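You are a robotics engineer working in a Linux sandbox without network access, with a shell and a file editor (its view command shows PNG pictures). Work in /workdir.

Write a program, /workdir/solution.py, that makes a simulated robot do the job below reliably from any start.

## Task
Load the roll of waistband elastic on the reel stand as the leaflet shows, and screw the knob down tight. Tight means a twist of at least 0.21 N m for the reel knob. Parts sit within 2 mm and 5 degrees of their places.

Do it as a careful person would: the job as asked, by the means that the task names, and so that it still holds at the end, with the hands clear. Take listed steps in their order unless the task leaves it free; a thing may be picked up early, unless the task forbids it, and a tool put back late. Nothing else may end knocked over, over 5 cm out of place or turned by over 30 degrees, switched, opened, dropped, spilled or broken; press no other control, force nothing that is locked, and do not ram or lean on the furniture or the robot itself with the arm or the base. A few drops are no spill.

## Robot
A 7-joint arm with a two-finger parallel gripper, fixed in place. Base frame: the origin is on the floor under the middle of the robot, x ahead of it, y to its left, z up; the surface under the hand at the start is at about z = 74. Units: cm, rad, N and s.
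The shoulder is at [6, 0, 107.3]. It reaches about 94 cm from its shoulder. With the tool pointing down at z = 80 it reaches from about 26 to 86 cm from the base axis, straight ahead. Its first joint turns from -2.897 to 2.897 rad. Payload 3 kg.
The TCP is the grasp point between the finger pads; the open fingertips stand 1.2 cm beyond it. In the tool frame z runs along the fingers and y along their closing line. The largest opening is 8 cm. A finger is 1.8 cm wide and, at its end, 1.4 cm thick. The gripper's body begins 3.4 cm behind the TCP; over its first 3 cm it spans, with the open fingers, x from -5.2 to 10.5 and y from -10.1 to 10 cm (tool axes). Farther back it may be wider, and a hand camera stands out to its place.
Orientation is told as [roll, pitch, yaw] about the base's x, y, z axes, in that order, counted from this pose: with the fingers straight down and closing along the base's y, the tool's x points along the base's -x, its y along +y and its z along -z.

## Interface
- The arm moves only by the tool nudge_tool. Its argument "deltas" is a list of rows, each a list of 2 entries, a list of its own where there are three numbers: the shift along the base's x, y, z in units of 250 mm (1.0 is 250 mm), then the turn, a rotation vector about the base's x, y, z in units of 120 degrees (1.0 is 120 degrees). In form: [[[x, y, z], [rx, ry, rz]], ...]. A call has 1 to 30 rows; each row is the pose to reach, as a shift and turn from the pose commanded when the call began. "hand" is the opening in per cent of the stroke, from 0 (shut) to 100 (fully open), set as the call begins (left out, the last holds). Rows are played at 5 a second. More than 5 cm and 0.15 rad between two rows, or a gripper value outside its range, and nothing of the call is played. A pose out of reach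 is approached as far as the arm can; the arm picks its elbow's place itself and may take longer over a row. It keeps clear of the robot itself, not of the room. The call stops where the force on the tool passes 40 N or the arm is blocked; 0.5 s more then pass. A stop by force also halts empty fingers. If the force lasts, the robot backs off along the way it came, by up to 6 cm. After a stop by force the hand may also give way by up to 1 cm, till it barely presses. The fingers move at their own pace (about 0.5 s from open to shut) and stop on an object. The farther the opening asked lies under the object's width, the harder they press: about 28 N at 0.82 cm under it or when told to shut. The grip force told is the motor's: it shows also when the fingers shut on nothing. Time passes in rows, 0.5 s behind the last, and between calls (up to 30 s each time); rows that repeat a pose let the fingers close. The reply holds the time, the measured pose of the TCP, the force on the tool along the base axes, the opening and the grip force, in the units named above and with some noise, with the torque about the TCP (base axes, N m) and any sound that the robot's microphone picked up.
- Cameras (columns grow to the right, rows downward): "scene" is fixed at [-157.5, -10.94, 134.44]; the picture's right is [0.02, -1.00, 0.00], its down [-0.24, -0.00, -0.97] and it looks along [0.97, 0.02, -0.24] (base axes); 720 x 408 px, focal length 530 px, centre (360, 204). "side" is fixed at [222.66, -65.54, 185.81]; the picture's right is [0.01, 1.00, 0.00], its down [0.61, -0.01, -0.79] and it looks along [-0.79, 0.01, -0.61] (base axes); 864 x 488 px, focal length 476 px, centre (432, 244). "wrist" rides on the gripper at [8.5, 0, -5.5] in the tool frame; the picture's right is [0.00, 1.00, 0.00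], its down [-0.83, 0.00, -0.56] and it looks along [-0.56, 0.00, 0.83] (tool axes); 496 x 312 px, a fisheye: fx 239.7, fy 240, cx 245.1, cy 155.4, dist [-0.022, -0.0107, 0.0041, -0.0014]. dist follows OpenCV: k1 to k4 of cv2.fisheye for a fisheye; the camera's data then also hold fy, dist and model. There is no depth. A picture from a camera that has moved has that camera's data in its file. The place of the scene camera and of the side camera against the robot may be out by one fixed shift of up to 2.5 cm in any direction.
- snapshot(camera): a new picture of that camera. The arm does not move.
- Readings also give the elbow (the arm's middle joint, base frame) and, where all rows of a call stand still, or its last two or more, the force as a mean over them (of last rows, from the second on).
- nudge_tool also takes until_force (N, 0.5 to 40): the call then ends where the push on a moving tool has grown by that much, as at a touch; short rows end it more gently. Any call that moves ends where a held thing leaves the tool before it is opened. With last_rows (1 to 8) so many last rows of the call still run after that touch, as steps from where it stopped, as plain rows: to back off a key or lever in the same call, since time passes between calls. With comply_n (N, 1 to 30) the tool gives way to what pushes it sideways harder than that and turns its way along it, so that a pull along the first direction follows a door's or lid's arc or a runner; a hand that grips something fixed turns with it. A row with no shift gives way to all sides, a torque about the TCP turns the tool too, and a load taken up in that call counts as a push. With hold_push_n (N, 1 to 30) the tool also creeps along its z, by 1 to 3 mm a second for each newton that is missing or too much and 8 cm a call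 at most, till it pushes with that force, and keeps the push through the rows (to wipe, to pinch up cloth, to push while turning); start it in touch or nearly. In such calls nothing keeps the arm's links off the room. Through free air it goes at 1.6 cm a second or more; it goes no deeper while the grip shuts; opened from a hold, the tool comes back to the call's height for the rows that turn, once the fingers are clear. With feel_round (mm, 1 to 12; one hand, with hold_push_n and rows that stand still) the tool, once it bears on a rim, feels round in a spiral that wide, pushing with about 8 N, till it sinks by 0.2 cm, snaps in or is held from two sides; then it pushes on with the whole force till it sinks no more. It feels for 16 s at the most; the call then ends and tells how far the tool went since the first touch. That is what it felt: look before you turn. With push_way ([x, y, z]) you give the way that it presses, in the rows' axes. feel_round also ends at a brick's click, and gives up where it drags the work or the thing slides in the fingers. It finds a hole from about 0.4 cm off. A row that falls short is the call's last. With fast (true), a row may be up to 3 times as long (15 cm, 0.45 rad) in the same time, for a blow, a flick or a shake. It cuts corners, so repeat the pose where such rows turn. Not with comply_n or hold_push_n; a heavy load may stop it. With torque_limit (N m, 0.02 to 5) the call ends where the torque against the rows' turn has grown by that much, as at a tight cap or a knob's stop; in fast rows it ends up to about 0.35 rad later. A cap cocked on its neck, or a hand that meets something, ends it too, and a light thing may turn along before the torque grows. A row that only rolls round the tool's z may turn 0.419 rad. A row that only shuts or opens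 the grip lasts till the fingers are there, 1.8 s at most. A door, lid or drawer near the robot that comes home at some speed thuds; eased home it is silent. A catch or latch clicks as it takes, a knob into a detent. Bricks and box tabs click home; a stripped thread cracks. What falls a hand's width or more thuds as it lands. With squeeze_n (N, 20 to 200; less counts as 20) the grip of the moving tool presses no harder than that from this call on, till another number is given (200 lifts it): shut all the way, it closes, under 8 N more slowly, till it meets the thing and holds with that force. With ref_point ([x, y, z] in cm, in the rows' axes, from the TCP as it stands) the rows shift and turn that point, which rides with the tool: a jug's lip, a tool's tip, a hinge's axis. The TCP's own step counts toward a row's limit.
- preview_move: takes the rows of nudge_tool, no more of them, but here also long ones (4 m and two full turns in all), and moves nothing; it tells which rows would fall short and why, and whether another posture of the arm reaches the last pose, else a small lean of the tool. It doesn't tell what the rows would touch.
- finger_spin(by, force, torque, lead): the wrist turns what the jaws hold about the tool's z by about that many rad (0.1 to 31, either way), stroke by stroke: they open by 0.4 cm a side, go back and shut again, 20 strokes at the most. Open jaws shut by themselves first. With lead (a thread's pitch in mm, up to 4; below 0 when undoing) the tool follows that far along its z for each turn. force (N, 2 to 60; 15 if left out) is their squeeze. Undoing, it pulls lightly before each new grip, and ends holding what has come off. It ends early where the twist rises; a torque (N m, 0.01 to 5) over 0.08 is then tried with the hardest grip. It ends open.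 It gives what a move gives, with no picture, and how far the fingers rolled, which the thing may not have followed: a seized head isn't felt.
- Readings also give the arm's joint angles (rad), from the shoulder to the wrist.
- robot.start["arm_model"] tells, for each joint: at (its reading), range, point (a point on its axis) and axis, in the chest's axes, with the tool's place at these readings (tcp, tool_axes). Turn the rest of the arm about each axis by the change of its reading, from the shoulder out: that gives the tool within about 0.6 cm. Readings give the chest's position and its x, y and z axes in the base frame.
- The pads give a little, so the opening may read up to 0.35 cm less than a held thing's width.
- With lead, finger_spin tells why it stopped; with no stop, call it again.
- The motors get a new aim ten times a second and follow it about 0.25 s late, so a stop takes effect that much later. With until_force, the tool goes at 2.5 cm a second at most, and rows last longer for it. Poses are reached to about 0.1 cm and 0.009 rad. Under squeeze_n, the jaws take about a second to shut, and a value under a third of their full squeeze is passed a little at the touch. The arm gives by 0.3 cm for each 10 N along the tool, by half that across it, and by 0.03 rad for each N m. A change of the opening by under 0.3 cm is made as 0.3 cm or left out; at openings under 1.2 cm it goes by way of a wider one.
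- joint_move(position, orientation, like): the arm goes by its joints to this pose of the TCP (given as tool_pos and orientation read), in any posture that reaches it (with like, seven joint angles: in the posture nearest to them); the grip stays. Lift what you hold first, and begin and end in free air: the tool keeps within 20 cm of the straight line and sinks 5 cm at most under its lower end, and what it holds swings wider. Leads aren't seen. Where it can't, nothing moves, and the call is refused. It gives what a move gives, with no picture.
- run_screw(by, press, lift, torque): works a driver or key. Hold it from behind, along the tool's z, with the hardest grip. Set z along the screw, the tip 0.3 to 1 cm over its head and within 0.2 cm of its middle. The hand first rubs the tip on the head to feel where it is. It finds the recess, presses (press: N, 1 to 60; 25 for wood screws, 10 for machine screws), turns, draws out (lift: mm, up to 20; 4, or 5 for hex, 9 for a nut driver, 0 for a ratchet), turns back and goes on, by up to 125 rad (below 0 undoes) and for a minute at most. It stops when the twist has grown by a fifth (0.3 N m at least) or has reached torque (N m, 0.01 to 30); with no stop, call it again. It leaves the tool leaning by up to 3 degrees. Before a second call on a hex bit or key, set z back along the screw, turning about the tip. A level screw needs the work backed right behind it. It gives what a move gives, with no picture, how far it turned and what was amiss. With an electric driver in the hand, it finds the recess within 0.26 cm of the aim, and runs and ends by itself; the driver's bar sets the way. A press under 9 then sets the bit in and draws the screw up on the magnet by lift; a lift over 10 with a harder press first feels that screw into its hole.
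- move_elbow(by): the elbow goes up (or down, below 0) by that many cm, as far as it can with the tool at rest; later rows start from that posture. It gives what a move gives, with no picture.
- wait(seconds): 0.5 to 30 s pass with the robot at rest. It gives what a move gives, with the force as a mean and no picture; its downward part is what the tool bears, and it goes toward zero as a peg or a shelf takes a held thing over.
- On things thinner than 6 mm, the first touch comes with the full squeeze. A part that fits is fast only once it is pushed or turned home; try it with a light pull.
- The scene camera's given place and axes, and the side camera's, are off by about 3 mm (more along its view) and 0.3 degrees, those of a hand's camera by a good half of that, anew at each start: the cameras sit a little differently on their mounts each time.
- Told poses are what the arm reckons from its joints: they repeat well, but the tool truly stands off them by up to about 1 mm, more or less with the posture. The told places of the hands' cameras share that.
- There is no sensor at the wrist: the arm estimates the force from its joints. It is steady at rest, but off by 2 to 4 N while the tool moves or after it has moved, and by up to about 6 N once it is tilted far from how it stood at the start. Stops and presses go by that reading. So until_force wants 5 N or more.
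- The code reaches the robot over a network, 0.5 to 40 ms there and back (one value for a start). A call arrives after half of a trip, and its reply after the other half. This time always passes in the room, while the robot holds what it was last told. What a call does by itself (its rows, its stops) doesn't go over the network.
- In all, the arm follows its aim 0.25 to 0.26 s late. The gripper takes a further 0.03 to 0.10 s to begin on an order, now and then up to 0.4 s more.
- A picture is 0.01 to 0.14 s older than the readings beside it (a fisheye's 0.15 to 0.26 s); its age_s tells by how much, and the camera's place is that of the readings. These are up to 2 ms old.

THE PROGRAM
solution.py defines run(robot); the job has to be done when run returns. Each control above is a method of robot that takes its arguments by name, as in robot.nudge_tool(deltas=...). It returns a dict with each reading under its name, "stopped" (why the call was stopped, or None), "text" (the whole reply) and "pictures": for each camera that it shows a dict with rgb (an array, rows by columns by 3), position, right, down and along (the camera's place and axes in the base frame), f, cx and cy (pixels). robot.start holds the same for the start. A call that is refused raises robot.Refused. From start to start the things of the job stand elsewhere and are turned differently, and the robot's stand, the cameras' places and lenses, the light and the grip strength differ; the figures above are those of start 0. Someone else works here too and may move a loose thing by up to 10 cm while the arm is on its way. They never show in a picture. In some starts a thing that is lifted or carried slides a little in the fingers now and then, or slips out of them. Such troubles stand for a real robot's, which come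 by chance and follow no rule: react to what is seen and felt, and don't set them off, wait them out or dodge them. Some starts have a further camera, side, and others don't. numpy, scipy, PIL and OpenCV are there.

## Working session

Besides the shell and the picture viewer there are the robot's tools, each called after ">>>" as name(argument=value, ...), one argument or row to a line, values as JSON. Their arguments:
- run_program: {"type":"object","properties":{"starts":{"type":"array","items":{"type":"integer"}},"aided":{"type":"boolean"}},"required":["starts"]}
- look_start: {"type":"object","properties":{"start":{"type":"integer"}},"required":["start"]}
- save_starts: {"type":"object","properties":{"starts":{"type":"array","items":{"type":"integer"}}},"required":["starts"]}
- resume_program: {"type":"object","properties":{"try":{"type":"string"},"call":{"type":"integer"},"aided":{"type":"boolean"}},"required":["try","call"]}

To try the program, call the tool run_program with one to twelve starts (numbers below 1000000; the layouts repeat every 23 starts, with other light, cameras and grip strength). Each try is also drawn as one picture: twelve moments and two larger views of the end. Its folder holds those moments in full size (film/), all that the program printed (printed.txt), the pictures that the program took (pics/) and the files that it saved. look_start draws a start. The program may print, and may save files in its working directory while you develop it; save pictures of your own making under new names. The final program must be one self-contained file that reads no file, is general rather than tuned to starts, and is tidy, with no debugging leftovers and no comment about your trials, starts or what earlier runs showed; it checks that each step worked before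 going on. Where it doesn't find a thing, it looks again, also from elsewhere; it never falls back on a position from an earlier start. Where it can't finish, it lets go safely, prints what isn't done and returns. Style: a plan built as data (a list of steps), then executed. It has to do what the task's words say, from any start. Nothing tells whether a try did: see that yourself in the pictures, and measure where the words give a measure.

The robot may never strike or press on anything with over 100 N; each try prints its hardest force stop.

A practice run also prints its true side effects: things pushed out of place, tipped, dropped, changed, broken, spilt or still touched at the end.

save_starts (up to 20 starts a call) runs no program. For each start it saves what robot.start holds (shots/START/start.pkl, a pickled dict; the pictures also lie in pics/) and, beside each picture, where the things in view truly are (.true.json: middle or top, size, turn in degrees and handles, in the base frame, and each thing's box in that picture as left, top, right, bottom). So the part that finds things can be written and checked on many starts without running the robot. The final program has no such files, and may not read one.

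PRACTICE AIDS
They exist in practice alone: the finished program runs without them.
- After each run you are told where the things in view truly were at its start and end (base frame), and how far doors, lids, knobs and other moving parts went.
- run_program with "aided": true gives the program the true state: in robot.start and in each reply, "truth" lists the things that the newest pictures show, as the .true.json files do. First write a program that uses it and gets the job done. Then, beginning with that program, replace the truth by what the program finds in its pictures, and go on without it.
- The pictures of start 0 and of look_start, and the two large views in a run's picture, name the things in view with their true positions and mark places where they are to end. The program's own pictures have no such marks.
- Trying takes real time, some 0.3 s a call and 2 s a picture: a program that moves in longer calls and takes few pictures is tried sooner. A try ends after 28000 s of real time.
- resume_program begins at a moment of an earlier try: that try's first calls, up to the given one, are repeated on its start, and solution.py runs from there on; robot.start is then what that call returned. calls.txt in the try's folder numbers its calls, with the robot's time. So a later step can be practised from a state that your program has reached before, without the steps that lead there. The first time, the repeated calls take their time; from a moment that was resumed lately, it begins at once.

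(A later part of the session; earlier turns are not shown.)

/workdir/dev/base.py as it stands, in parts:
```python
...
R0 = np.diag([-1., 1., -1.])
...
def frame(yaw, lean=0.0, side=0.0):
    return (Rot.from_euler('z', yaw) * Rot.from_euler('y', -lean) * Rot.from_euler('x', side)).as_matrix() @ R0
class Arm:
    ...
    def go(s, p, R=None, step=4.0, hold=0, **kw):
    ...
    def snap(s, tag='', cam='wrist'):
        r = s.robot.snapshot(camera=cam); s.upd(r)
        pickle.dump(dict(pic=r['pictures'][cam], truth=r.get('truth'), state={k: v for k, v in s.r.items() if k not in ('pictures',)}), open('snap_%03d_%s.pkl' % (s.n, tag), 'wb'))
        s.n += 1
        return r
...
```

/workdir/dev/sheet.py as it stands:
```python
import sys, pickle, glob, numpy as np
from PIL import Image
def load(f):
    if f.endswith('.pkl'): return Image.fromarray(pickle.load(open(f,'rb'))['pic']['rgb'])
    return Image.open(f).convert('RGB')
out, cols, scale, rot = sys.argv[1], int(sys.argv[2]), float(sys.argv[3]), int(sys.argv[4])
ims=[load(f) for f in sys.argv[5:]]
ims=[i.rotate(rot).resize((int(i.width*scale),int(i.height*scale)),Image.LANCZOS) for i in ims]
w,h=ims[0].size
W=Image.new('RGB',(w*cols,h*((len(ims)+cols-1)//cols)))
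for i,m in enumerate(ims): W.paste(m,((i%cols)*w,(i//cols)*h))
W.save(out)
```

View /tmp/a.png

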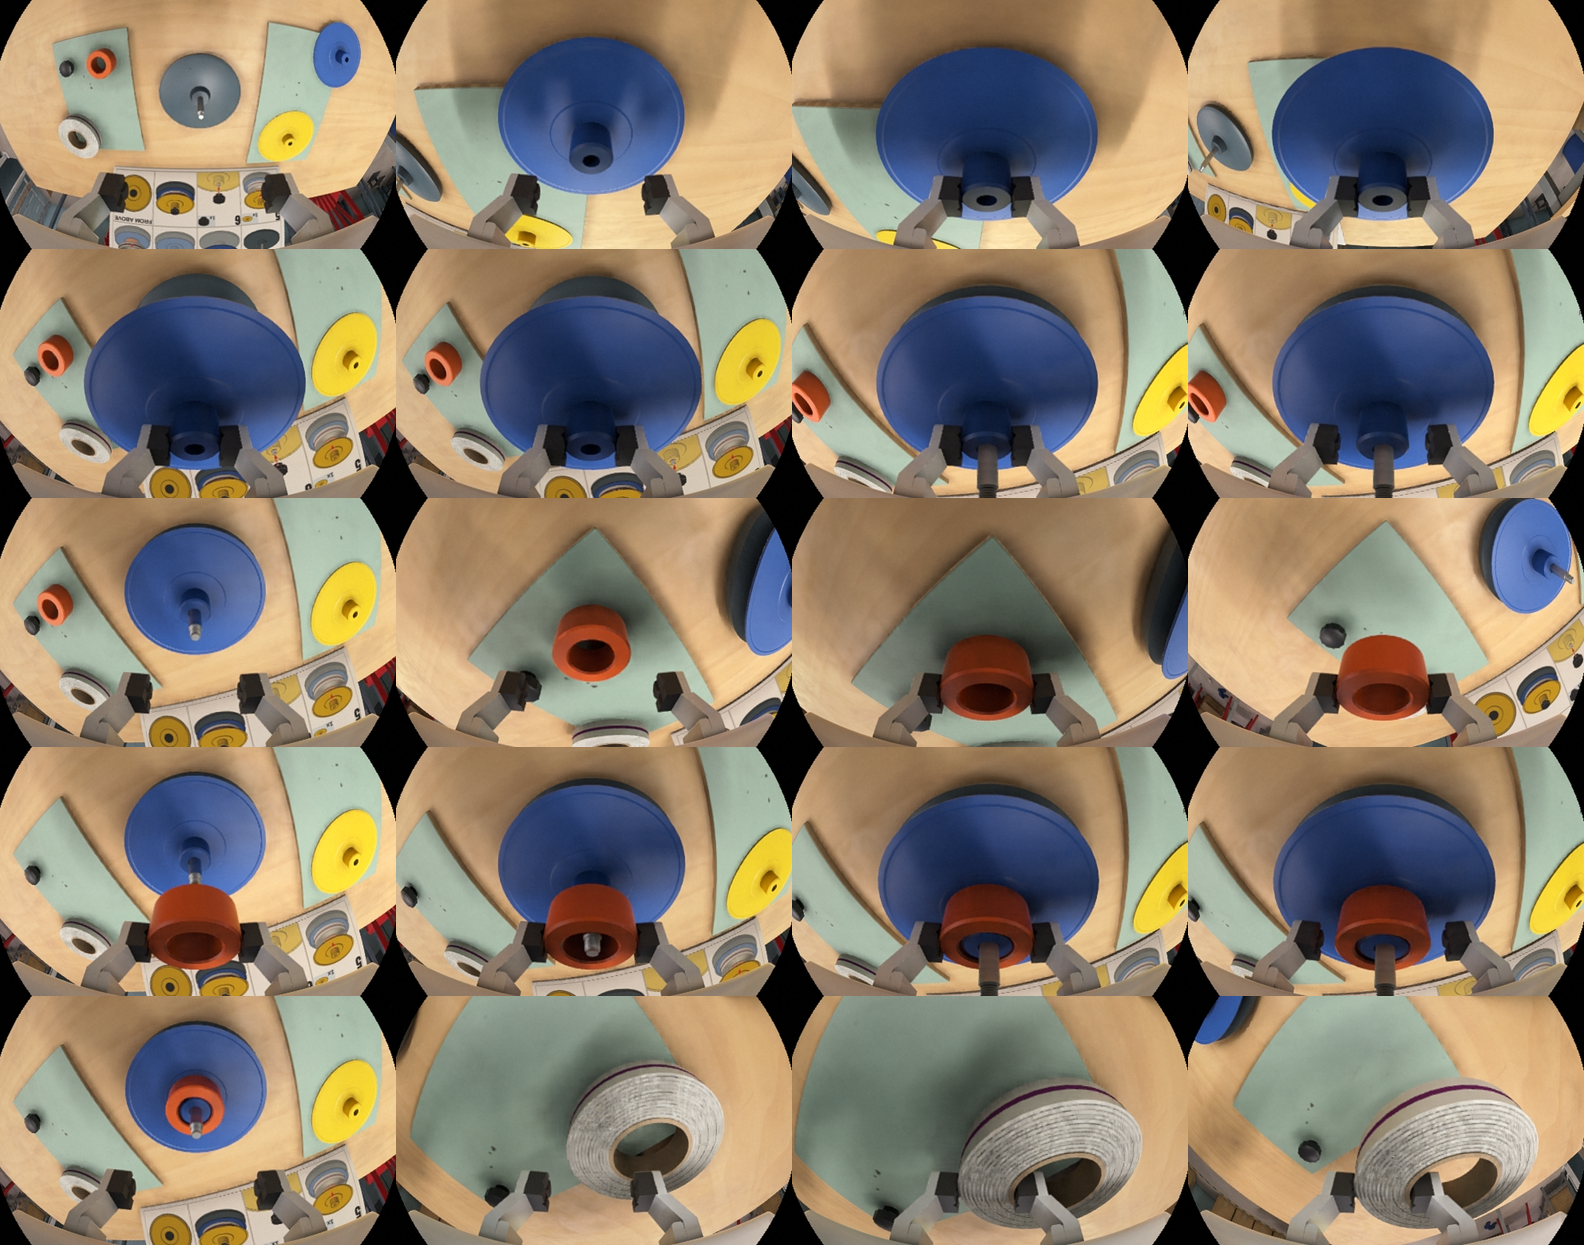

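```bash
cd /workdir/runs/007_start20; python3 ../../dev/sheet.py /tmp/a.png 4 0.8 0 ../006_start20/snap_020* ../006_start20/snap_021* $(ls snap_*.pkl | sed -n '2,5p;9,16p;19,24p')
```

```text
(no output)
```

View /tmp/a.png

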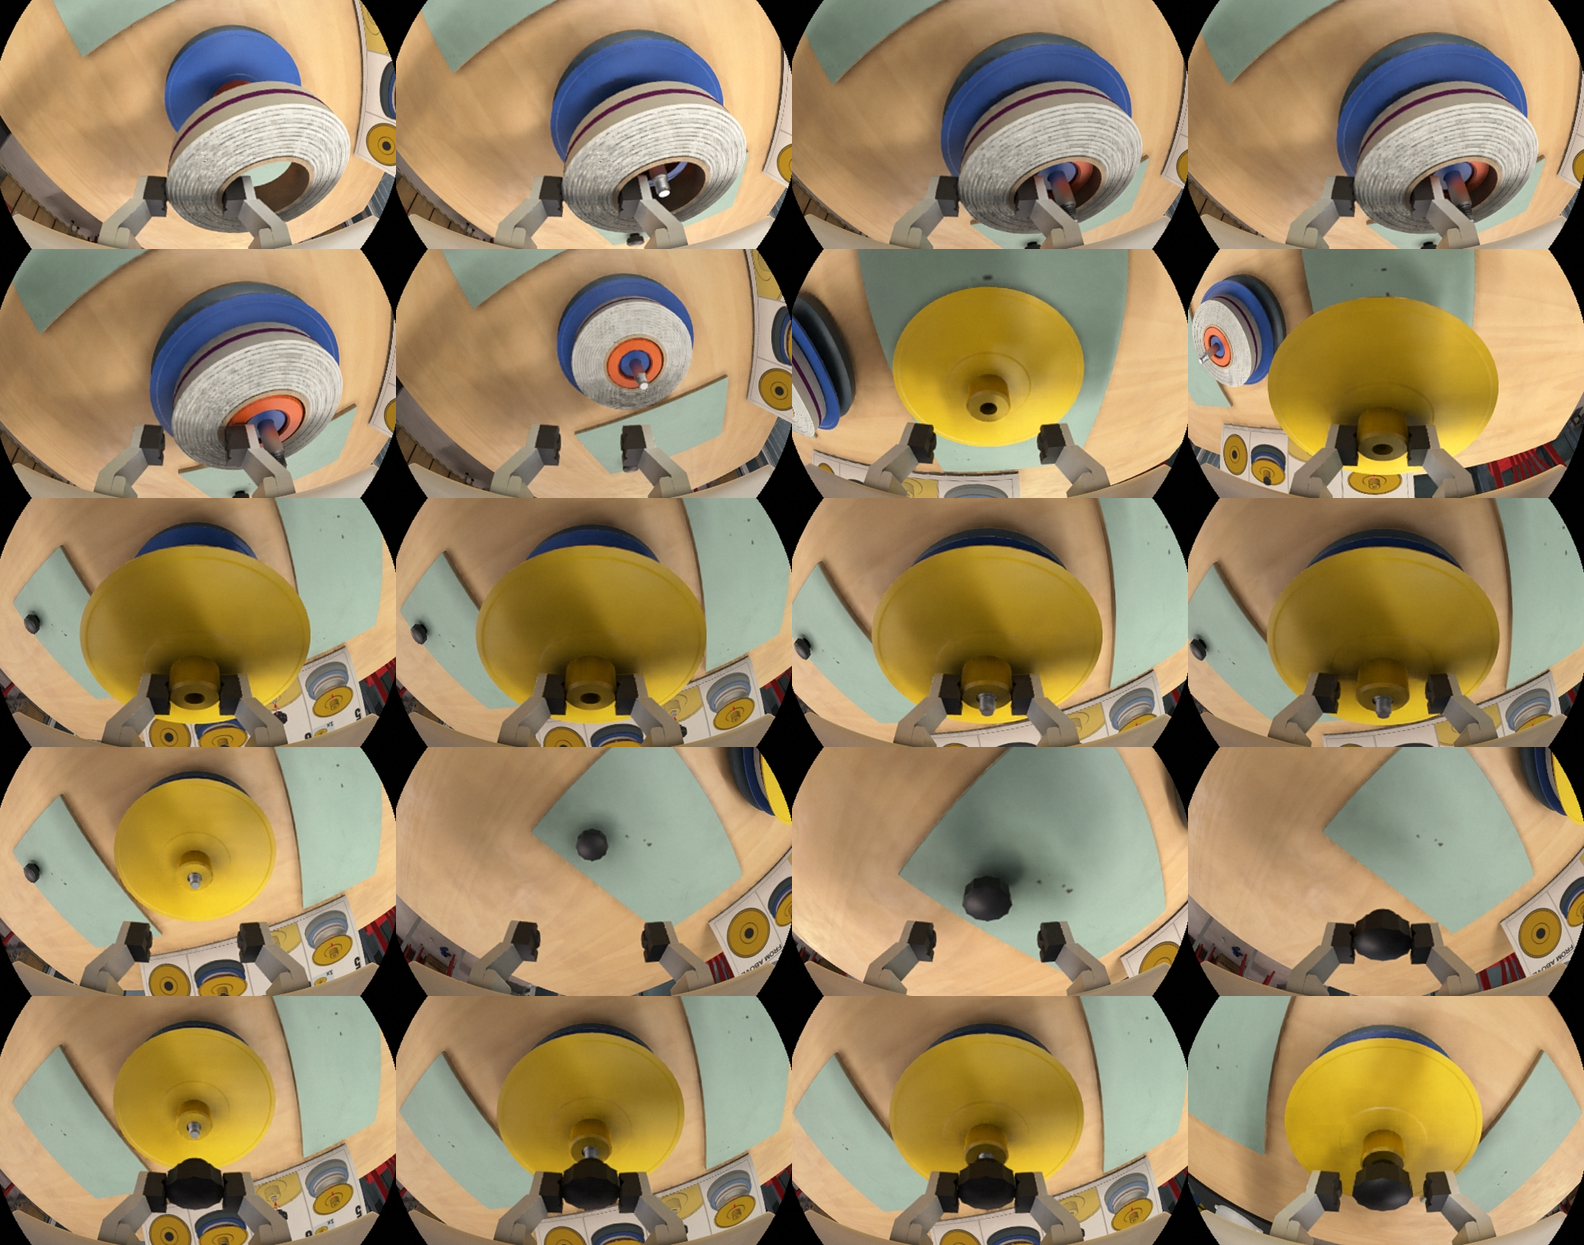

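```bash
cd /workdir; cat dev/base.py > solution.py; cat >> solution.py <<'EOF'
def run(robot):
    a = Arm(robot); T = a.T; a.snap('first')
    def pol(az, r, z): return np.array([6 + r * np.cos(az), r * np.sin(az), z])
    def azr(p): return np.arctan2(p[1], p[0] - 6), np.hypot(p[0] - 6, p[1])
    def arc(az, r, z):
        az0, r0 = azr(a.p); z0 = a.p[2]; n = int(np.ceil(abs(az - az0) / 0.5)) or 1
        for k in range(1, n + 1):
            u = k / n; a.go(pol(az0 + u * (az - az0), r0 + u * (r - r0), z0 + u * (z - z0)), frame(az0 + u * (az - az0)))
    az = azr(T['reel stand']['centre'])[0]
    s = 1 if azr(a.p)[0] > az else -1
    for d in (25, 0, -25):
        arc(az + s * np.radians(d), 50, 112); a.snap('survey')
    def hover(name, h, dyaw=0, lean=0, back=0, tag='hover'):
        for k in range(2):
            c = np.array(T[name]['centre']); b, r = azr(c)
            a.go(pol(b, min(r - back, 80), T[name]['foot_top_z'][1] + h), Rot.from_euler('z', b).as_matrix() @ frame(0, lean) @ R0 @ frame(dyaw))
            a.snap(tag + '_' + name.replace(' ', '-'))
            if np.linalg.norm(c - T[name]['centre']) < 0.5: break
            print('MOVED', name, c, T[name]['centre'])
    hover('lower flange', 16, tag='mid')
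    hover('lower flange', 8)
    hover('lower flange', 8, 1.3, tag='cal')
    hover('lower flange', 8, -1.3, tag='cal')
    hover('lower flange', 8, 0, -0.4, tag='cal')
    hover('upper flange', 9)
    hover('reel stand', 10, tag='mid')
    hover('reel stand', 4)
    hover('reel core', 9)
    hover('reel core', 5, tag='low')
    hover('reel knob', 9)
    hover('reel knob', 5, tag='low')
    hover('elastic roll', 9, back=4, tag='mid')
    hover('elastic roll', 7, -np.pi / 2, back=4)
EOF
```

```text
(no output)
```

>>> run_program(
  starts=[46,48,59,61,65,56],
  aided=true,
)

```text
start 46: the program ran to its end; ended at 34 s after 35 calls; force stops 0; side effects: none; picture: runs/009_start46/film.png
truly, at the start (base frame, cm): reel stand middle [23.8, 65.2, 78.4], turned -11.0 degrees; lower flange middle [-2.0, 56.4, 76.1], turned -128.0 degrees; reel core middle [38.5, 61.3, 76.0], turned 166.0 degrees; elastic roll middle [40.8, 73.5, 76.0], turned -87.0 degrees; upper flange middle [4.5, 75.5, 75.8], turned 0.0 degrees; reel knob middle [47.0, 63.2, 75.8], turned -144.0 degrees; elastic board middle [44.8, 67.7, 74.4], turned 5.0 degrees
truly, at the end (base frame, cm): reel stand middle [23.8, 65.2, 78.4], turned -11.0 degrees; lower flange middle [-2.0, 56.4, 76.1], turned -128.0 degrees; reel core middle [38.5, 61.3, 76.0], turned 166.0 degrees; elastic roll middle [40.8, 73.5, 76.0], turned -87.0 degrees; upper flange middle [4.5, 75.5, 75.8], turned 0.0 degrees; reel knob middle [47.0, 63.2, 75.8], turned -144.0 degrees; elastic board middle [44.8, 67.7, 74.4], turned 5.0 degrees; leaflet middle [24.5, 94.5, 87.3], turned 0.0 degrees; flange board middle [4.5, 67.5, 74.4], turned 0.0 degrees
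go [ 38.32  38.15 112.  ] {} -> [38.32, 38.17, 112.01] [-0.001, -0.001, 0.873] F [-1.2, -2.5, 0.1] M [0.16, -0.05, -0.09] gap 8.0 0.1 stop None t 2.2 {}
go [ 19.17  48.23 112.  ] {} -> [19.13, 48.3, 112.02] [-0.002, 0.005, 1.302] F [0.7, 0.5, 0.0] M [-0.01, -0.06, -0.07] gap 8.0 0.0 stop None t 3.9 {}
go [ -2.45  49.28 112.  ] {} -> [-2.4, 49.28, 112.0] [0.0, 0.002, 1.738] F [1.3, -0.4, -0.2] M [0.0, 0.02, 0.01] gap 8.0 0.0 stop None t 6.5 {}
go [-2.  56.4 93.4] {} -> [-1.98, 56.41, 93.4] [0.003, -0.002, 1.712] F [-0.2, -0.2, 2.4] M [0.05, -0.06, 0.04] gap 8.0 0.1 stop None t 8.0 {}
go [-2.  56.4 85.4] {} -> [-1.95, 56.39, 85.43] [0.002, -0.004, 1.712] F [-0.1, 0.1, 0.5] M [-0.05, 0.03, 0.0] gap 8.0 0.1 stop None t 9.0 {}
go [-2.  56.4 85.4] {} -> [-1.93, 56.41, 85.38] [-0.002, 0.0, 3.013] F [-1.0, -0.1, -0.9] M [-0.05, -0.05, -0.01] gap 8.0 0.0 stop None t 11.7 {}
go [-2.  56.4 85.4] {} -> [-1.89, 56.43, 85.38] [0.002, 0.0, 0.413] F [0.3, -0.5, -0.7] M [-0.06, -0.07, -0.03] gap 8.0 0.1 stop None t 16.8 {}
go [-2.  56.4 85.4] {} -> [-2.06, 56.39, 85.45] [-0.005, 0.398, 1.705] F [1.5, -0.5, 1.3] M [0.21, 0.39, -0.02] gap 8.0 0.0 stop None t 20.6 {}
go [ 4.5 75.5 85.9] {} -> [4.49, 75.54, 85.95] [0.005, 0.005, 1.59] F [-1.4, 0.6, 0.5] M [-0.08, -0.28, 0.03] gap 8.0 0.1 stop None t 22.3 {}
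go [23.8 65.2 92.8] {} -> [23.78, 65.21, 92.85] [0.003, 0.002, 1.305] F [-1.7, 2.1, -0.6] M [-0.28, -0.17, -0.02] gap 8.0 0.1 stop None t 24.1 {}
go [23.8 65.2 86.8] {} -> [23.8, 65.24, 86.85] [0.0, 0.004, 1.307] F [-1.3, -1.2, -0.7] M [0.18, 0.0, -0.09] gap 8.0 0.1 stop None t 25.1 {}
go [38.5 61.3 86.3] {} -> [38.48, 61.35, 86.33] [0.005, 0.0, 1.086] F [-1.3, -0.8, -1.1] M [0.03, -0.18, -0.09] gap 8.0 0.1 stop None t 26.4 {}
go [38.5 61.3 82.3] {} -> [38.49, 61.27, 82.26] [0.002, 0.0, 1.085] F [-0.7, 0.2, 0.8] M [-0.07, 0.06, -0.09] gap 8.0 0.0 stop None t 27.3 {}
go [47.  63.2 85.9] {} -> [46.97, 63.22, 85.94] [0.003, 0.003, 1.0] F [-1.9, -0.9, -0.9] M [-0.11, -0.27, -0.13] gap 8.0 0.1 stop None t 28.5 {}
go [47.  63.2 81.9] {} -> [46.97, 63.25, 81.87] [0.0, 0.002, 1.0] F [0.2, -0.1, 0.7] M [0.02, 0.06, 0.03] gap 8.0 0.0 stop None t 29.4 {}
go [39.09 69.88 86.3 ] {} -> [39.1, 69.84, 86.29] [0.0, 0.002, 1.124] F [-0.2, -0.3, 1.6] M [-0.06, -0.09, 0.04] gap 8.0 0.1 stop None t 30.6 {}
go [39.09 69.88 84.3 ] {} -> [39.01, 69.92, 84.31] [-0.002, 0.002, -0.441] F [1.0, 0.6, 0.6] M [-0.04, 0.09, 0.11] gap 8.0 0.0 stop None t 33.9 {}

start 48: the program ran to its end; ended at 33 s after 35 calls; force stops 0; side effects: none; picture: runs/009_start48/film.png
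truly, at the start (base frame, cm): reel stand middle [63.9, -25.1, 78.4], turned -94.0 degrees; lower flange middle [59.5, -4.5, 76.1], turned -90.0 degrees; reel core middle [58.5, -41.0, 76.0], turned -90.0 degrees; elastic roll middle [73.0, -54.1, 75.9], turned 166.0 degrees; upper flange middle [75.5, -4.5, 75.8], turned -90.0 degrees; reel knob middle [60.4, -48.5, 75.8], turned 8.0 degrees; flange board middle [67.5, -4.5, 74.4], turned -90.0 degrees
truly, at the end (base frame, cm): reel stand middle [63.9, -25.1, 78.4], turned -94.0 degrees; lower flange middle [59.5, -4.5, 76.1], turned -90.0 degrees; reel core middle [58.5, -41.0, 76.0], turned -90.0 degrees; elastic roll middle [73.0, -54.1, 75.9], turned 166.0 degrees; upper flange middle [75.5, -4.5, 75.8], turned -90.0 degrees; reel knob middle [60.4, -48.5, 75.8], turned 8.0 degrees; elastic board middle [66.0, -44.5, 74.4], turned -90.0 degrees; layette board middle [53.0, -43.5, 58.6], turned -90.0 degrees; back shell middle [51.0, -69.0, 60.2], turned -90.0 degrees; leaflet middle [94.5, -24.5, 87.3], turned -90.0 degrees; panel jig middle [51.0, -69.0, 59.0], turned -90.0 degrees; pink gift box lid middle [53.0, -21.5, 58.3], turned to -0.0 degrees (shut 90.0, open 0.0)
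truly, parts that move: pink gift box lid turns from 90 (shut) to 0 (open) degrees: -0 at the start, -0 to -0 on the way, -0 at the end
2.  ] {} -> [55.95, 1.41, 112.0] [-0.003, -0.002, 0.025] F [0.8, -2.1, -0.3] M [0.25, -0.17, 0.07] gap 7.99 0.0 stop None t 1.4 {}
go [ 51.87 -19.89 112.  ] {} -> [51.91, -19.94, 111.98] [0.004, 0.002, -0.41] F [-1.7, -1.9, 0.8] M [0.27, -0.33, 0.03] gap 7.99 0.0 stop None t 3.2 {}
go [ 39.17 -37.41 112.  ] {} -> [39.18, -37.39, 112.04] [0.002, 0.002, -0.846] F [-0.6, -1.1, 2.5] M [0.21, -0.23, 0.01] gap 7.99 0.1 stop None t 5.2 {}
go [59.5 -4.5 93.4] {} -> [59.51, -4.4, 93.44] [-0.005, 0.005, -0.082] F [0.0, -3.0, 0.1] M [0.44, -0.14, -0.1] gap 7.99 0.1 stop None t 8.0 {}
go [59.5 -4.5 85.4] {} -> [59.56, -4.46, 85.4] [-0.004, 0.004, -0.084] F [-0.3, -1.4, -0.1] M [0.16, -0.19, 0.09] gap 7.99 0.1 stop None t 9.0 {}
go [59.5 -4.5 85.4] {} -> [59.52, -4.49, 85.45] [0.002, 0.002, 1.216] F [0.5, -1.7, 1.6] M [0.28, 0.01, 0.07] gap 7.99 0.0 stop None t 11.7 {}
go [59.5 -4.5 85.4] {} -> [59.52, -4.48, 85.4] [0.0, -0.002, -1.385] F [-1.3, -2.0, 0.8] M [0.25, -0.13, 0.02] gap 7.99 0.1 stop None t 16.7 {}
go [59.5 -4.5 85.4] {} -> [59.51, -4.46, 85.45] [-0.001, 0.4, -0.084] F [-0.4, -3.1, 1.3] M [0.24, -0.21, 0.02] gap 7.99 0.1 stop None t 19.7 {}
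go [75.5 -4.5 85.9] {} -> [75.53, -4.47, 85.88] [0.002, 0.002, -0.066] F [0.4, -1.7, -0.9] M [0.27, -0.01, -0.03] gap 7.99 0.1 stop None t 21.3 {}
go [ 63.9 -25.1  92.8] {} -> [63.91, -25.05, 92.9] [0.001, 0.003, -0.406] F [0.3, 0.7, 0.9] M [0.05, -0.19, -0.06] gap 7.99 0.0 stop None t 23.3 {}
go [ 63.9 -25.1  86.8] {} -> [63.94, -25.11, 86.82] [0.0, 0.005, -0.406] F [-1.1, -1.3, 2.5] M [0.36, -0.31, -0.02] gap 7.99 0.1 stop None t 24.2 {}
go [ 58.5 -41.   86.3] {} -> [58.51, -41.0, 86.31] [0.002, 0.006, -0.663] F [0.5, -2.4, 0.8] M [0.27, -0.11, 0.09] gap 7.99 0.0 stop None t 25.8 {}
go [ 58.5 -41.   82.3] {} -> [58.5, -40.96, 82.35] [0.0, 0.005, -0.662] F [1.1, -0.6, 1.0] M [0.05, -0.07, 0.02] gap 7.99 0.1 stop None t 26.7 {}
go [ 60.4 -48.5  85.9] {} -> [60.35, -48.44, 85.83] [-0.002, 0.002, -0.728] F [0.2, -1.2, -0.9] M [0.27, -0.2, 0.1] gap 7.99 0.2 stop None t 27.9 {}
go [ 60.4 -48.5  81.9] {} -> [60.42, -48.52, 81.92] [-0.002, 0.0, -0.726] F [-0.8, -1.3, -0.1] M [0.28, -0.26, 0.03] gap 7.99 0.1 stop None t 28.8 {}
go [ 68.24 -50.26  87.  ] {} -> [68.26, -50.25, 87.01] [-0.005, 0.0, -0.679] F [-0.3, -2.5, 2.0] M [0.33, -0.22, -0.06] gap 7.99 0.1 stop None t 30.1 {}
go [ 68.24 -50.26  85.  ] {} -> [68.23, -50.28, 85.0] [-0.003, -0.002, -2.25] F [0.9, -3.2, 1.9] M [0.44, -0.11, 0.04] gap 7.99 0.0 stop None t 33.4 {}

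start 59: the program ran to its end; ended at 33 s after 35 calls; force stops 0; side effects: none; picture: runs/009_start59/film.png
truly, at the start (base frame, cm): reel stand middle [64.8, -40.4, 78.4], turned -168.0 degrees; lower flange middle [54.5, -19.5, 76.1], turned -90.0 degrees; reel core middle [53.8, -55.6, 76.0], turned -90.0 degrees; elastic roll middle [70.4, -61.1, 76.0], turned -58.0 degrees; upper flange middle [70.5, -19.5, 75.8], turned -90.0 degrees; reel knob middle [55.3, -63.7, 75.8], turned -53.0 degrees; elastic board middle [61.3, -59.2, 74.4], turned -90.0 degrees
truly, at the end (base frame, cm): reel stand middle [64.8, -40.4, 78.4], turned -168.0 degrees; lower flange middle [54.5, -19.5, 76.1], turned -90.0 degrees; reel core middle [53.8, -55.6, 76.0], turned -90.0 degrees; elastic roll middle [70.4, -61.1, 76.0], turned -58.0 degrees; upper flange middle [70.5, -19.5, 75.8], turned -90.0 degrees; reel knob middle [55.3, -63.7, 75.8], turned -53.0 degrees; elastic board middle [61.3, -59.2, 74.4], turned -90.0 degrees; leaflet middle [89.5, -39.5, 87.3], turned -90.0 degrees; flange board middle [62.5, -19.5, 74.4], turned -90.0 degrees
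-43.08 112.  ] {} -> [31.37, -43.05, 112.03] [-0.001, 0.0, -1.042] F [1.8, 0.2, -0.9] M [0.03, 0.23, 0.01] gap 8.0 0.0 stop None t 2.4 {}
go [ 47.21 -28.31 112.  ] {} -> [47.25, -28.31, 112.04] [0.001, 0.001, -0.6] F [0.8, 0.0, -2.0] M [-0.09, 0.04, 0.18] gap 8.0 0.0 stop None t 4.2 {}
go [ 55.32  -8.25 112.  ] {} -> [55.31, -8.2, 112.0] [0.0, 0.004, -0.166] F [-0.3, 0.8, -2.0] M [-0.21, 0.02, 0.13] gap 8.0 0.0 stop None t 6.0 {}
go [ 54.5 -19.5  93.4] {} -> [54.49, -19.51, 93.32] [0.0, 0.0, -0.382] F [-0.4, 1.6, -0.9] M [-0.13, 0.19, 0.22] gap 8.0 0.0 stop None t 7.8 {}
go [ 54.5 -19.5  85.4] {} -> [54.5, -19.5, 85.41] [0.0, -0.002, -0.38] F [1.0, 1.4, 0.8] M [-0.11, 0.17, 0.19] gap 8.0 0.1 stop None t 8.8 {}
go [ 54.5 -19.5  85.4] {} -> [54.49, -19.5, 85.44] [-0.002, 0.002, 0.921] F [-0.4, 0.3, -0.1] M [0.03, 0.0, 0.13] gap 8.0 0.1 stop None t 11.6 {}
go [ 54.5 -19.5  85.4] {} -> [54.54, -19.54, 85.44] [0.003, -0.002, -1.688] F [-1.1, 0.8, -1.2] M [-0.06, -0.03, 0.13] gap 8.0 0.0 stop None t 16.6 {}
go [ 54.5 -19.5  85.4] {} -> [54.54, -19.51, 85.42] [-0.003, 0.4, -0.381] F [0.9, 1.1, -1.9] M [-0.2, 0.31, 0.07] gap 8.0 0.0 stop None t 19.5 {}
go [ 70.5 -19.5  85.9] {} -> [70.56, -19.51, 85.9] [0.0, 0.002, -0.298] F [0.6, 0.7, -0.1] M [-0.13, 0.06, 0.08] gap 8.0 0.0 stop None t 21.1 {}
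go [ 64.8 -40.4  92.8] {} -> [64.81, -40.42, 92.84] [0.007, 0.0, -0.606] F [0.5, 0.5, 0.7] M [-0.01, 0.15, 0.18] gap 8.0 0.1 stop None t 22.9 {}
go [ 64.8 -40.4  86.8] {} -> [64.81, -40.37, 86.89] [0.002, -0.002, -0.606] F [-0.2, 0.6, 0.3] M [-0.06, 0.01, 0.02] gap 8.0 0.0 stop None t 23.9 {}
go [ 53.8 -55.6  86.3] {} -> [53.79, -55.56, 86.31] [0.005, 0.003, -0.861] F [2.6, 1.4, -0.7] M [-0.15, 0.31, 0.02] gap 8.0 0.0 stop None t 25.4 {}
go [ 53.8 -55.6  82.3] {} -> [53.78, -55.54, 82.27] [0.002, 0.003, -0.859] F [1.6, 1.3, -0.5] M [-0.19, 0.26, 0.16] gap 8.0 0.0 stop None t 26.4 {}
go [ 54.96 -63.27  85.9 ] {} -> [54.97, -63.31, 85.93] [0.004, 0.003, -0.908] F [0.6, 0.0, -1.7] M [-0.1, 0.14, 0.04] gap 8.0 0.0 stop None t 27.6 {}
go [ 54.96 -63.27  81.9 ] {} -> [54.93, -63.23, 81.83] [0.002, 0.002, -0.914] F [1.3, 0.9, -2.2] M [-0.17, 0.13, 0.0] gap 8.0 0.1 stop None t 28.5 {}
go [ 64.04 -55.06  86.3 ] {} -> [63.98, -55.08, 86.35] [-0.002, -0.003, -0.764] F [1.0, 0.8, -0.2] M [-0.14, 0.22, 0.26] gap 8.0 0.0 stop None t 29.9 {}
go [ 64.04 -55.06  84.3 ] {} -> [63.97, -55.04, 84.27] [-0.002, 0.0, -2.337] F [0.5, 0.4, 0.4] M [-0.13, 0.07, 0.12] gap 8.0 0.1 stop None t 33.3 {}

start 61: the program ran to its end; ended at 34 s after 37 calls; force stops 0; side effects: none; picture: runs/009_start61/film.png
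truly, at the start (base frame, cm): reel stand middle [58.4, -32.7, 78.4], turned -89.0 degrees; lower flange middle [51.6, -5.5, 76.0], turned -24.0 degrees; reel core middle [56.3, -49.8, 76.0], turned -98.0 degrees; elastic roll middle [67.1, -61.7, 76.0], turned -133.0 degrees; upper flange middle [70.5, -11.5, 75.8], turned -5.0 degrees; reel knob middle [63.5, -47.5, 75.8], turned -129.0 degrees
truly, at the end (base frame, cm): reel stand middle [51.6, -32.2, 78.4], turned -90.0 degrees; lower flange middle [51.6, -5.5, 76.0], turned -24.0 degrees; reel core middle [56.3, -49.8, 76.0], turned -98.0 degrees; elastic roll middle [67.1, -61.7, 76.0], turned -133.0 degrees; upper flange middle [70.5, -11.5, 75.8], turned -5.0 degrees; reel knob middle [63.5, -47.5, 75.8], turned -129.0 degrees; elastic board middle [63.2, -54.4, 74.4], turned -98.0 degrees; leaflet middle [89.5, -34.5, 87.3], turned -90.0 degrees; back shell middle [46.0, -79.0, 60.2], turned -90.0 degrees; panel jig middle [46.0, -79.0, 59.0], turned -90.0 degrees; pulley board middle [82.0, -81.5, 58.6], turned -90.0 degrees; flange board middle [62.5, -14.5, 74.4], turned -90.0 degrees
one t 4.3 {}
go [ 55.63  -6.06 112.  ] {} -> [55.7, -6.0, 111.99] [0.003, 0.004, -0.122] F [0.2, 0.1, -0.4] M [0.11, -0.22, -0.02] gap 7.99 0.2 stop None t 6.2 {}
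go [51.6 -5.5 94.3] {} -> [51.58, -5.5, 94.31] [0.003, 0.002, -0.124] F [-0.6, -0.3, -1.0] M [0.22, -0.17, -0.2] gap 7.99 0.0 stop None t 7.7 {}
go [51.6 -5.5 86.3] {} -> [51.59, -5.48, 86.34] [0.001, 0.004, -0.122] F [0.6, -0.5, 0.5] M [0.2, 0.02, 0.06] gap 7.99 0.2 stop None t 8.7 {}
go [51.6 -5.5 86.3] {} -> [51.61, -5.52, 86.33] [0.0, -0.002, 1.18] F [-0.3, -0.2, -0.4] M [0.07, -0.02, -0.1] gap 7.99 0.1 stop None t 11.4 {}
go [51.6 -5.5 86.3] {} -> [51.61, -5.52, 86.32] [0.002, 0.002, -1.419] F [0.9, 1.8, -1.9] M [-0.15, 0.22, 0.03] gap 7.99 0.0 stop None t 16.3 {}
go [51.6 -5.5 86.3] {} -> [51.64, -5.48, 86.28] [-0.002, 0.398, -0.119] F [-2.1, -0.2, -1.5] M [-0.02, -0.06, -0.01] gap 7.99 0.1 stop None t 19.3 {}
go [ 70.5 -11.5  85.9] {} -> [70.56, -11.46, 85.87] [0.004, 0.007, -0.173] F [-1.0, 0.1, 0.1] M [-0.28, 0.03, -0.08] gap 7.99 0.1 stop None t 20.8 {}
go [ 58.4 -32.7  92.8] {} -> [58.41, -32.66, 92.8] [0.0, 0.002, -0.555] F [0.6, 0.9, -0.6] M [-0.01, 0.15, -0.09] gap 7.99 0.1 stop None t 22.8 {}
go [ 58.4 -32.7  86.8] {} -> [58.49, -32.65, 86.77] [-0.002, 0.002, -0.553] F [0.2, 0.7, -0.3] M [-0.11, -0.06, 0.04] gap 7.99 0.1 stop None t 23.7 {}
MOVED reel stand [ 58.4 -32.7  78.4] [52.5, -32.2, 78.4]
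go [ 52.5 -32.2  86.8] {} -> [52.51, -32.22, 86.77] [-0.002, -0.002, -0.606] F [0.4, 0.6, -0.4] M [0.14, -0.1, -0.08] gap 7.99 0.1 stop None t 24.7 {}
MOVED reel stand [ 52.5 -32.2  78.4] [51.6, -32.2, 78.4]
go [ 56.3 -49.8  86.3] {} -> [56.35, -49.79, 86.3] [0.002, 0.007, -0.778] F [0.7, 0.8, -1.4] M [-0.13, 0.03, 0.0] gap 7.99 0.1 stop None t 26.2 {}
go [ 56.3 -49.8  82.3] {} -> [56.3, -49.76, 82.23] [-0.002, 0.0, -0.776] F [1.2, 0.9, -0.8] M [-0.06, -0.08, 0.03] gap 7.99 0.0 stop None t 27.1 {}
go [ 63.5 -47.5  85.9] {} -> [63.47, -47.58, 85.94] [-0.002, 0.0, -0.693] F [0.2, -0.3, 0.6] M [-0.06, 0.05, -0.06] gap 7.99 0.1 stop None t 28.2 {}
go [ 63.5 -47.5  81.9] {} -> [63.55, -47.49, 81.92] [0.0, -0.001, -0.693] F [0.5, 1.2, -1.9] M [-0.25, 0.09, 0.02] gap 7.99 0.1 stop None t 29.1 {}
go [ 62.29 -56.84  86.3 ] {} -> [62.32, -56.81, 86.29] [0.006, 0.0, -0.791] F [-0.1, 1.1, -0.9] M [-0.18, -0.16, -0.07] gap 7.99 0.0 stop None t 30.3 {}
go [ 62.29 -56.84  84.3 ] {} -> [62.3, -56.86, 84.28] [-0.002, 0.004, -2.363] F [0.0, 0.8, -0.1] M [-0.14, -0.04, 0.05] gap 7.99 0.1 stop None t 33.6 {}

start 65: the program ran to its end; ended at 37 s after 35 calls; force stops 0; side effects: none; picture: runs/009_start65/film.png
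truly, at the start (base frame, cm): reel stand middle [58.3, -25.6, 78.4], turned -91.0 degrees; lower flange middle [50.4, -5.6, 76.1], turned 17.0 degrees; reel core middle [53.5, -41.0, 76.0], turned -90.0 degrees; elastic roll middle [67.9, -42.2, 76.0], turned 74.0 degrees; upper flange middle [70.9, 4.5, 75.8], turned -84.0 degrees; reel knob middle [53.5, -49.0, 75.8], turned -90.0 degrees; flange board middle [62.5, -4.5, 74.4], turned -90.0 degrees
truly, at the end (base frame, cm): reel stand middle [58.3, -25.6, 78.4], turned -91.0 degrees; lower flange middle [50.4, -5.6, 76.1], turned 17.0 degrees; reel core middle [53.5, -41.0, 76.0], turned -90.0 degrees; elastic roll middle [67.9, -42.2, 76.0], turned 74.0 degrees; upper flange middle [70.9, 4.5, 75.8], turned -84.0 degrees; reel knob middle [53.5, -49.0, 75.8], turned -90.0 degrees; elastic board middle [61.0, -44.5, 74.4], turned -90.0 degrees; leaflet middle [89.5, -24.5, 87.3], turned -90.0 degrees; flange board middle [62.5, -4.5, 74.4], turned -90.0 degrees; panel jig middle [46.0, -69.0, 59.0], turned -90.0 degrees
12.  ] {} -> [56.01, -0.96, 111.98] [0.004, 0.003, -0.016] F [-0.3, 0.8, 0.2] M [-0.14, -0.05, -0.05] gap 8.0 0.2 stop None t 1.8 {}
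go [ 50.91 -21.98 112.  ] {} -> [50.97, -21.88, 111.98] [-0.004, 0.002, -0.454] F [-0.5, -0.1, 0.8] M [-0.09, -0.19, -0.11] gap 8.0 0.1 stop None t 4.4 {}
go [ 37.41 -38.9  112.  ] {} -> [37.47, -38.88, 112.0] [-0.002, 0.0, -0.89] F [0.1, 2.1, 1.3] M [-0.27, -0.15, 0.03] gap 8.0 0.1 stop None t 6.3 {}
go [50.4 -5.6 93.4] {} -> [50.4, -5.66, 93.42] [-0.002, 0.002, -0.122] F [1.3, 0.7, 0.5] M [-0.13, 0.03, 0.02] gap 8.0 0.1 stop None t 9.8 {}
go [50.4 -5.6 85.4] {} -> [50.4, -5.66, 85.41] [-0.002, 0.002, -0.122] F [-1.2, -1.4, -0.6] M [0.1, -0.1, -0.08] gap 8.0 0.1 stop None t 10.9 {}
go [50.4 -5.6 85.4] {} -> [50.41, -5.62, 85.43] [0.004, -0.004, 1.178] F [-1.5, 0.1, 1.1] M [-0.05, -0.15, -0.04] gap 8.0 0.0 stop None t 13.7 {}
go [50.4 -5.6 85.4] {} -> [50.4, -5.66, 85.37] [0.0, -0.004, -1.429] F [0.5, -0.7, 1.8] M [0.09, -0.04, -0.04] gap 8.0 0.0 stop None t 18.6 {}
go [50.4 -5.6 85.4] {} -> [50.33, -5.59, 85.41] [-0.001, 0.398, -0.124] F [-0.5, 1.6, 1.1] M [-0.26, -0.02, 0.06] gap 8.0 0.0 stop None t 21.6 {}
go [70.9  4.5 86.7] {} -> [70.94, 4.52, 86.73] [-0.002, 0.002, 0.064] F [0.4, -0.8, 0.3] M [0.07, -0.02, -0.04] gap 8.0 0.0 stop None t 23.3 {}
go [ 58.3 -25.6  92.8] {} -> [58.33, -25.67, 92.82] [0.0, -0.005, -0.453] F [-0.1, 0.6, 0.3] M [-0.11, -0.06, -0.01] gap 8.0 0.0 stop None t 25.7 {}
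go [ 58.3 -25.6  86.8] {} -> [58.27, -25.68, 86.8] [-0.002, -0.002, -0.454] F [0.2, -2.4, 1.4] M [0.23, -0.01, -0.04] gap 8.0 0.1 stop None t 26.6 {}
go [ 53.5 -41.   86.3] {} -> [53.56, -40.91, 86.29] [-0.002, 0.004, -0.71] F [-0.3, 0.4, 0.4] M [-0.13, -0.21, -0.01] gap 8.0 0.0 stop None t 29.0 {}
go [ 53.5 -41.   82.3] {} -> [53.54, -40.98, 82.34] [-0.002, -0.002, -0.71] F [0.9, -1.2, -0.2] M [0.06, 0.06, 0.04] gap 8.0 0.1 stop None t 29.7 {}
go [ 53.5 -49.   85.9] {} -> [53.54, -48.93, 85.91] [-0.003, 0.0, -0.797] F [1.0, 0.6, -0.5] M [-0.1, 0.15, -0.01] gap 8.0 0.1 stop None t 31.0 {}
go [ 53.5 -49.   81.9] {} -> [53.57, -48.98, 81.97] [-0.003, -0.002, -0.797] F [0.4, -0.6, 2.0] M [-0.02, 0.04, -0.06] gap 8.0 0.0 stop None t 31.9 {}
go [ 64.59 -39.95  86.3 ] {} -> [64.59, -39.96, 86.32] [-0.005, -0.002, -0.599] F [0.8, -0.7, 1.4] M [0.02, 0.02, 0.02] gap 8.0 0.2 stop None t 33.3 {}
go [ 64.59 -39.95  84.3 ] {} -> [64.64, -39.86, 84.32] [0.0, -0.003, -2.171] F [2.2, 0.8, -0.6] M [-0.07, 0.21, 0.03] gap 8.0 0.1 stop None t 36.7 {}

start 56: the program ran to its end; ended at 32 s after 35 calls; force stops 0; side effects: none; picture: runs/009_start56/film.png
truly, at the start (base frame, cm): reel stand middle [23.4, 74.8, 78.4], turned -10.0 degrees; lower flange middle [2.5, 61.8, 76.1], turned 145.0 degrees; reel core middle [38.6, 63.4, 76.0], turned 165.0 degrees; elastic roll middle [50.6, 74.5, 76.0], turned -27.0 degrees; upper flange middle [3.5, 80.5, 75.8], turned 1.0 degrees; reel knob middle [49.0, 63.5, 75.8], turned 0.0 degrees
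truly, at the end (base frame, cm): reel stand middle [23.4, 74.8, 78.4], turned -10.0 degrees; lower flange middle [2.5, 61.8, 76.1], turned 145.0 degrees; reel core middle [38.6, 63.4, 76.0], turned 165.0 degrees; elastic roll middle [50.6, 74.5, 76.0], turned -27.0 degrees; upper flange middle [3.5, 80.5, 75.8], turned 1.0 degrees; reel knob middle [49.0, 63.5, 75.8], turned 0.0 degrees; elastic board middle [44.5, 71.0, 74.4], turned 0.0 degrees; back shell middle [69.0, 56.0, 60.2], turned 0.0 degrees; panel jig middle [69.0, 56.0, 59.0], turned 0.0 degrees; leaflet middle [24.5, 99.5, 87.3], turned 0.0 degrees; pulley board middle [71.5, 92.0, 58.6], turned 0.0 degrees; flange board middle [3.6, 72.5, 74.4], turned 1.0 degrees
go [ 36.85  39.35 112.  ] {} -> [36.87, 39.35, 112.04] [0.003, 0.0, 0.911] F [2.1, -1.8, -0.8] M [0.18, 0.23, -0.03] gap 8.0 0.0 stop None t 2.1 {}
go [ 17.33  48.7  112.  ] {} -> [17.26, 48.7, 111.96] [-0.002, 0.0, 1.34] F [2.3, -2.0, -3.0] M [0.2, 0.2, -0.13] gap 8.0 0.0 stop None t 4.0 {}
go [ -4.31  48.92 112.  ] {} -> [-4.35, 48.94, 111.99] [-0.003, -0.002, 1.777] F [3.3, -2.1, -0.7] M [0.3, 0.47, -0.14] gap 8.0 0.0 stop None t 5.8 {}
go [ 2.5 61.8 93.4] {} -> [2.45, 61.85, 93.46] [0.005, 0.004, 1.63] F [1.1, -1.5, -1.2] M [0.14, 0.27, -0.09] gap 8.0 0.1 stop None t 7.5 {}
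go [ 2.5 61.8 85.4] {} -> [2.47, 61.77, 85.41] [0.003, 0.002, 1.632] F [1.7, -1.3, -1.7] M [0.28, 0.22, 0.1] gap 8.0 0.1 stop None t 8.5 {}
go [ 2.5 61.8 85.4] {} -> [2.49, 61.8, 85.4] [0.0, 0.0, 2.93] F [1.0, -2.6, -1.7] M [0.31, -0.01, -0.03] gap 8.0 0.1 stop None t 11.3 {}
go [ 2.5 61.8 85.4] {} -> [2.5, 61.81, 85.43] [0.0, 0.0, 0.328] F [2.6, -2.7, -1.2] M [0.44, 0.34, 0.07] gap 8.0 0.1 stop None t 16.2 {}
go [ 2.5 61.8 85.4] {} -> [2.49, 61.79, 85.45] [0.0, 0.398, 1.632] F [0.6, -2.5, -2.1] M [0.07, 0.17, -0.03] gap 8.0 0.1 stop None t 19.2 {}
go [ 3.52 79.96 85.9 ] {} -> [3.55, 79.96, 85.93] [0.005, 0.005, 1.601] F [1.8, -2.3, -1.2] M [0.38, 0.12, 0.02] gap 8.0 0.0 stop None t 20.7 {}
go [23.4 74.8 92.8] {} -> [23.33, 74.78, 92.76] [0.005, 0.0, 1.342] F [-0.2, -2.6, -1.6] M [0.45, 0.19, -0.02] gap 8.0 0.1 stop None t 22.4 {}
go [23.4 74.8 86.8] {} -> [23.4, 74.85, 86.82] [0.002, -0.002, 1.342] F [2.0, -2.2, -1.5] M [0.27, 0.27, -0.03] gap 8.0 0.1 stop None t 23.4 {}
go [38.6 63.4 86.3] {} -> [38.56, 63.46, 86.33] [0.005, 0.0, 1.098] F [0.8, -0.7, -2.5] M [0.1, 0.23, -0.1] gap 8.0 0.0 stop None t 24.9 {}
go [38.6 63.4 82.3] {} -> [38.57, 63.5, 82.37] [0.002, 0.0, 1.098] F [1.4, -2.3, 1.1] M [0.35, 0.15, -0.08] gap 8.0 0.1 stop None t 25.6 {}
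go [49.  63.5 85.9] {} -> [48.98, 63.44, 85.94] [0.003, 0.004, 0.981] F [1.8, -3.6, -1.6] M [0.31, 0.17, -0.01] gap 8.0 0.0 stop None t 26.7 {}
go [49.  63.5 81.9] {} -> [49.01, 63.57, 82.13] [0.0, -0.002, 0.98] F [-0.8, -2.3, -0.8] M [0.2, 0.01, -0.23] gap 8.0 0.1 stop None t 27.4 {}
go [47.09 68.64 86.3 ] {} -> [47.08, 68.63, 86.27] [0.002, 0.002, 1.032] F [1.8, -2.0, -0.9] M [0.29, 0.0, -0.01] gap 8.0 0.1 stop None t 28.4 {}
go [47.09 68.64 84.3 ] {} -> [47.05, 68.63, 84.29] [0.002, 0.002, -0.543] F [1.5, -3.1, 0.3] M [0.35, 0.27, 0.0] gap 8.0 0.0 stop None t 31.7 {}
```

```bash
cd /workdir; ls runs; grep -h MOVED runs/*/printed.txt; tail -qn1 runs/0{09,1}*/calls.txt
```

```text
002_start1
004_start5
005_start20
006_start20
007_start20
008_start20
009_start46
009_start48
009_start56
009_start59
009_start61
009_start65
MOVED reel stand [ 58.4 -32.7  78.4] [52.5, -32.2, 78.4]
MOVED reel stand [ 52.5 -32.2  78.4] [51.6, -32.2, 78.4]
35 34.0 s snapshot
35 33.5 s snapshot
35 31.7 s snapshot
35 33.3 s snapshot
37 33.6 s snapshot
35 36.7 s snapshottail: cannot open 'runs/01*/calls.txt' for reading: No such file or directory
```

```bash
cd /workdir/runs; python3 ../dev/sheet.py /tmp/a.png 3 1.0 0 009_start*/snap_*survey*
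```

```text
(no output)
```

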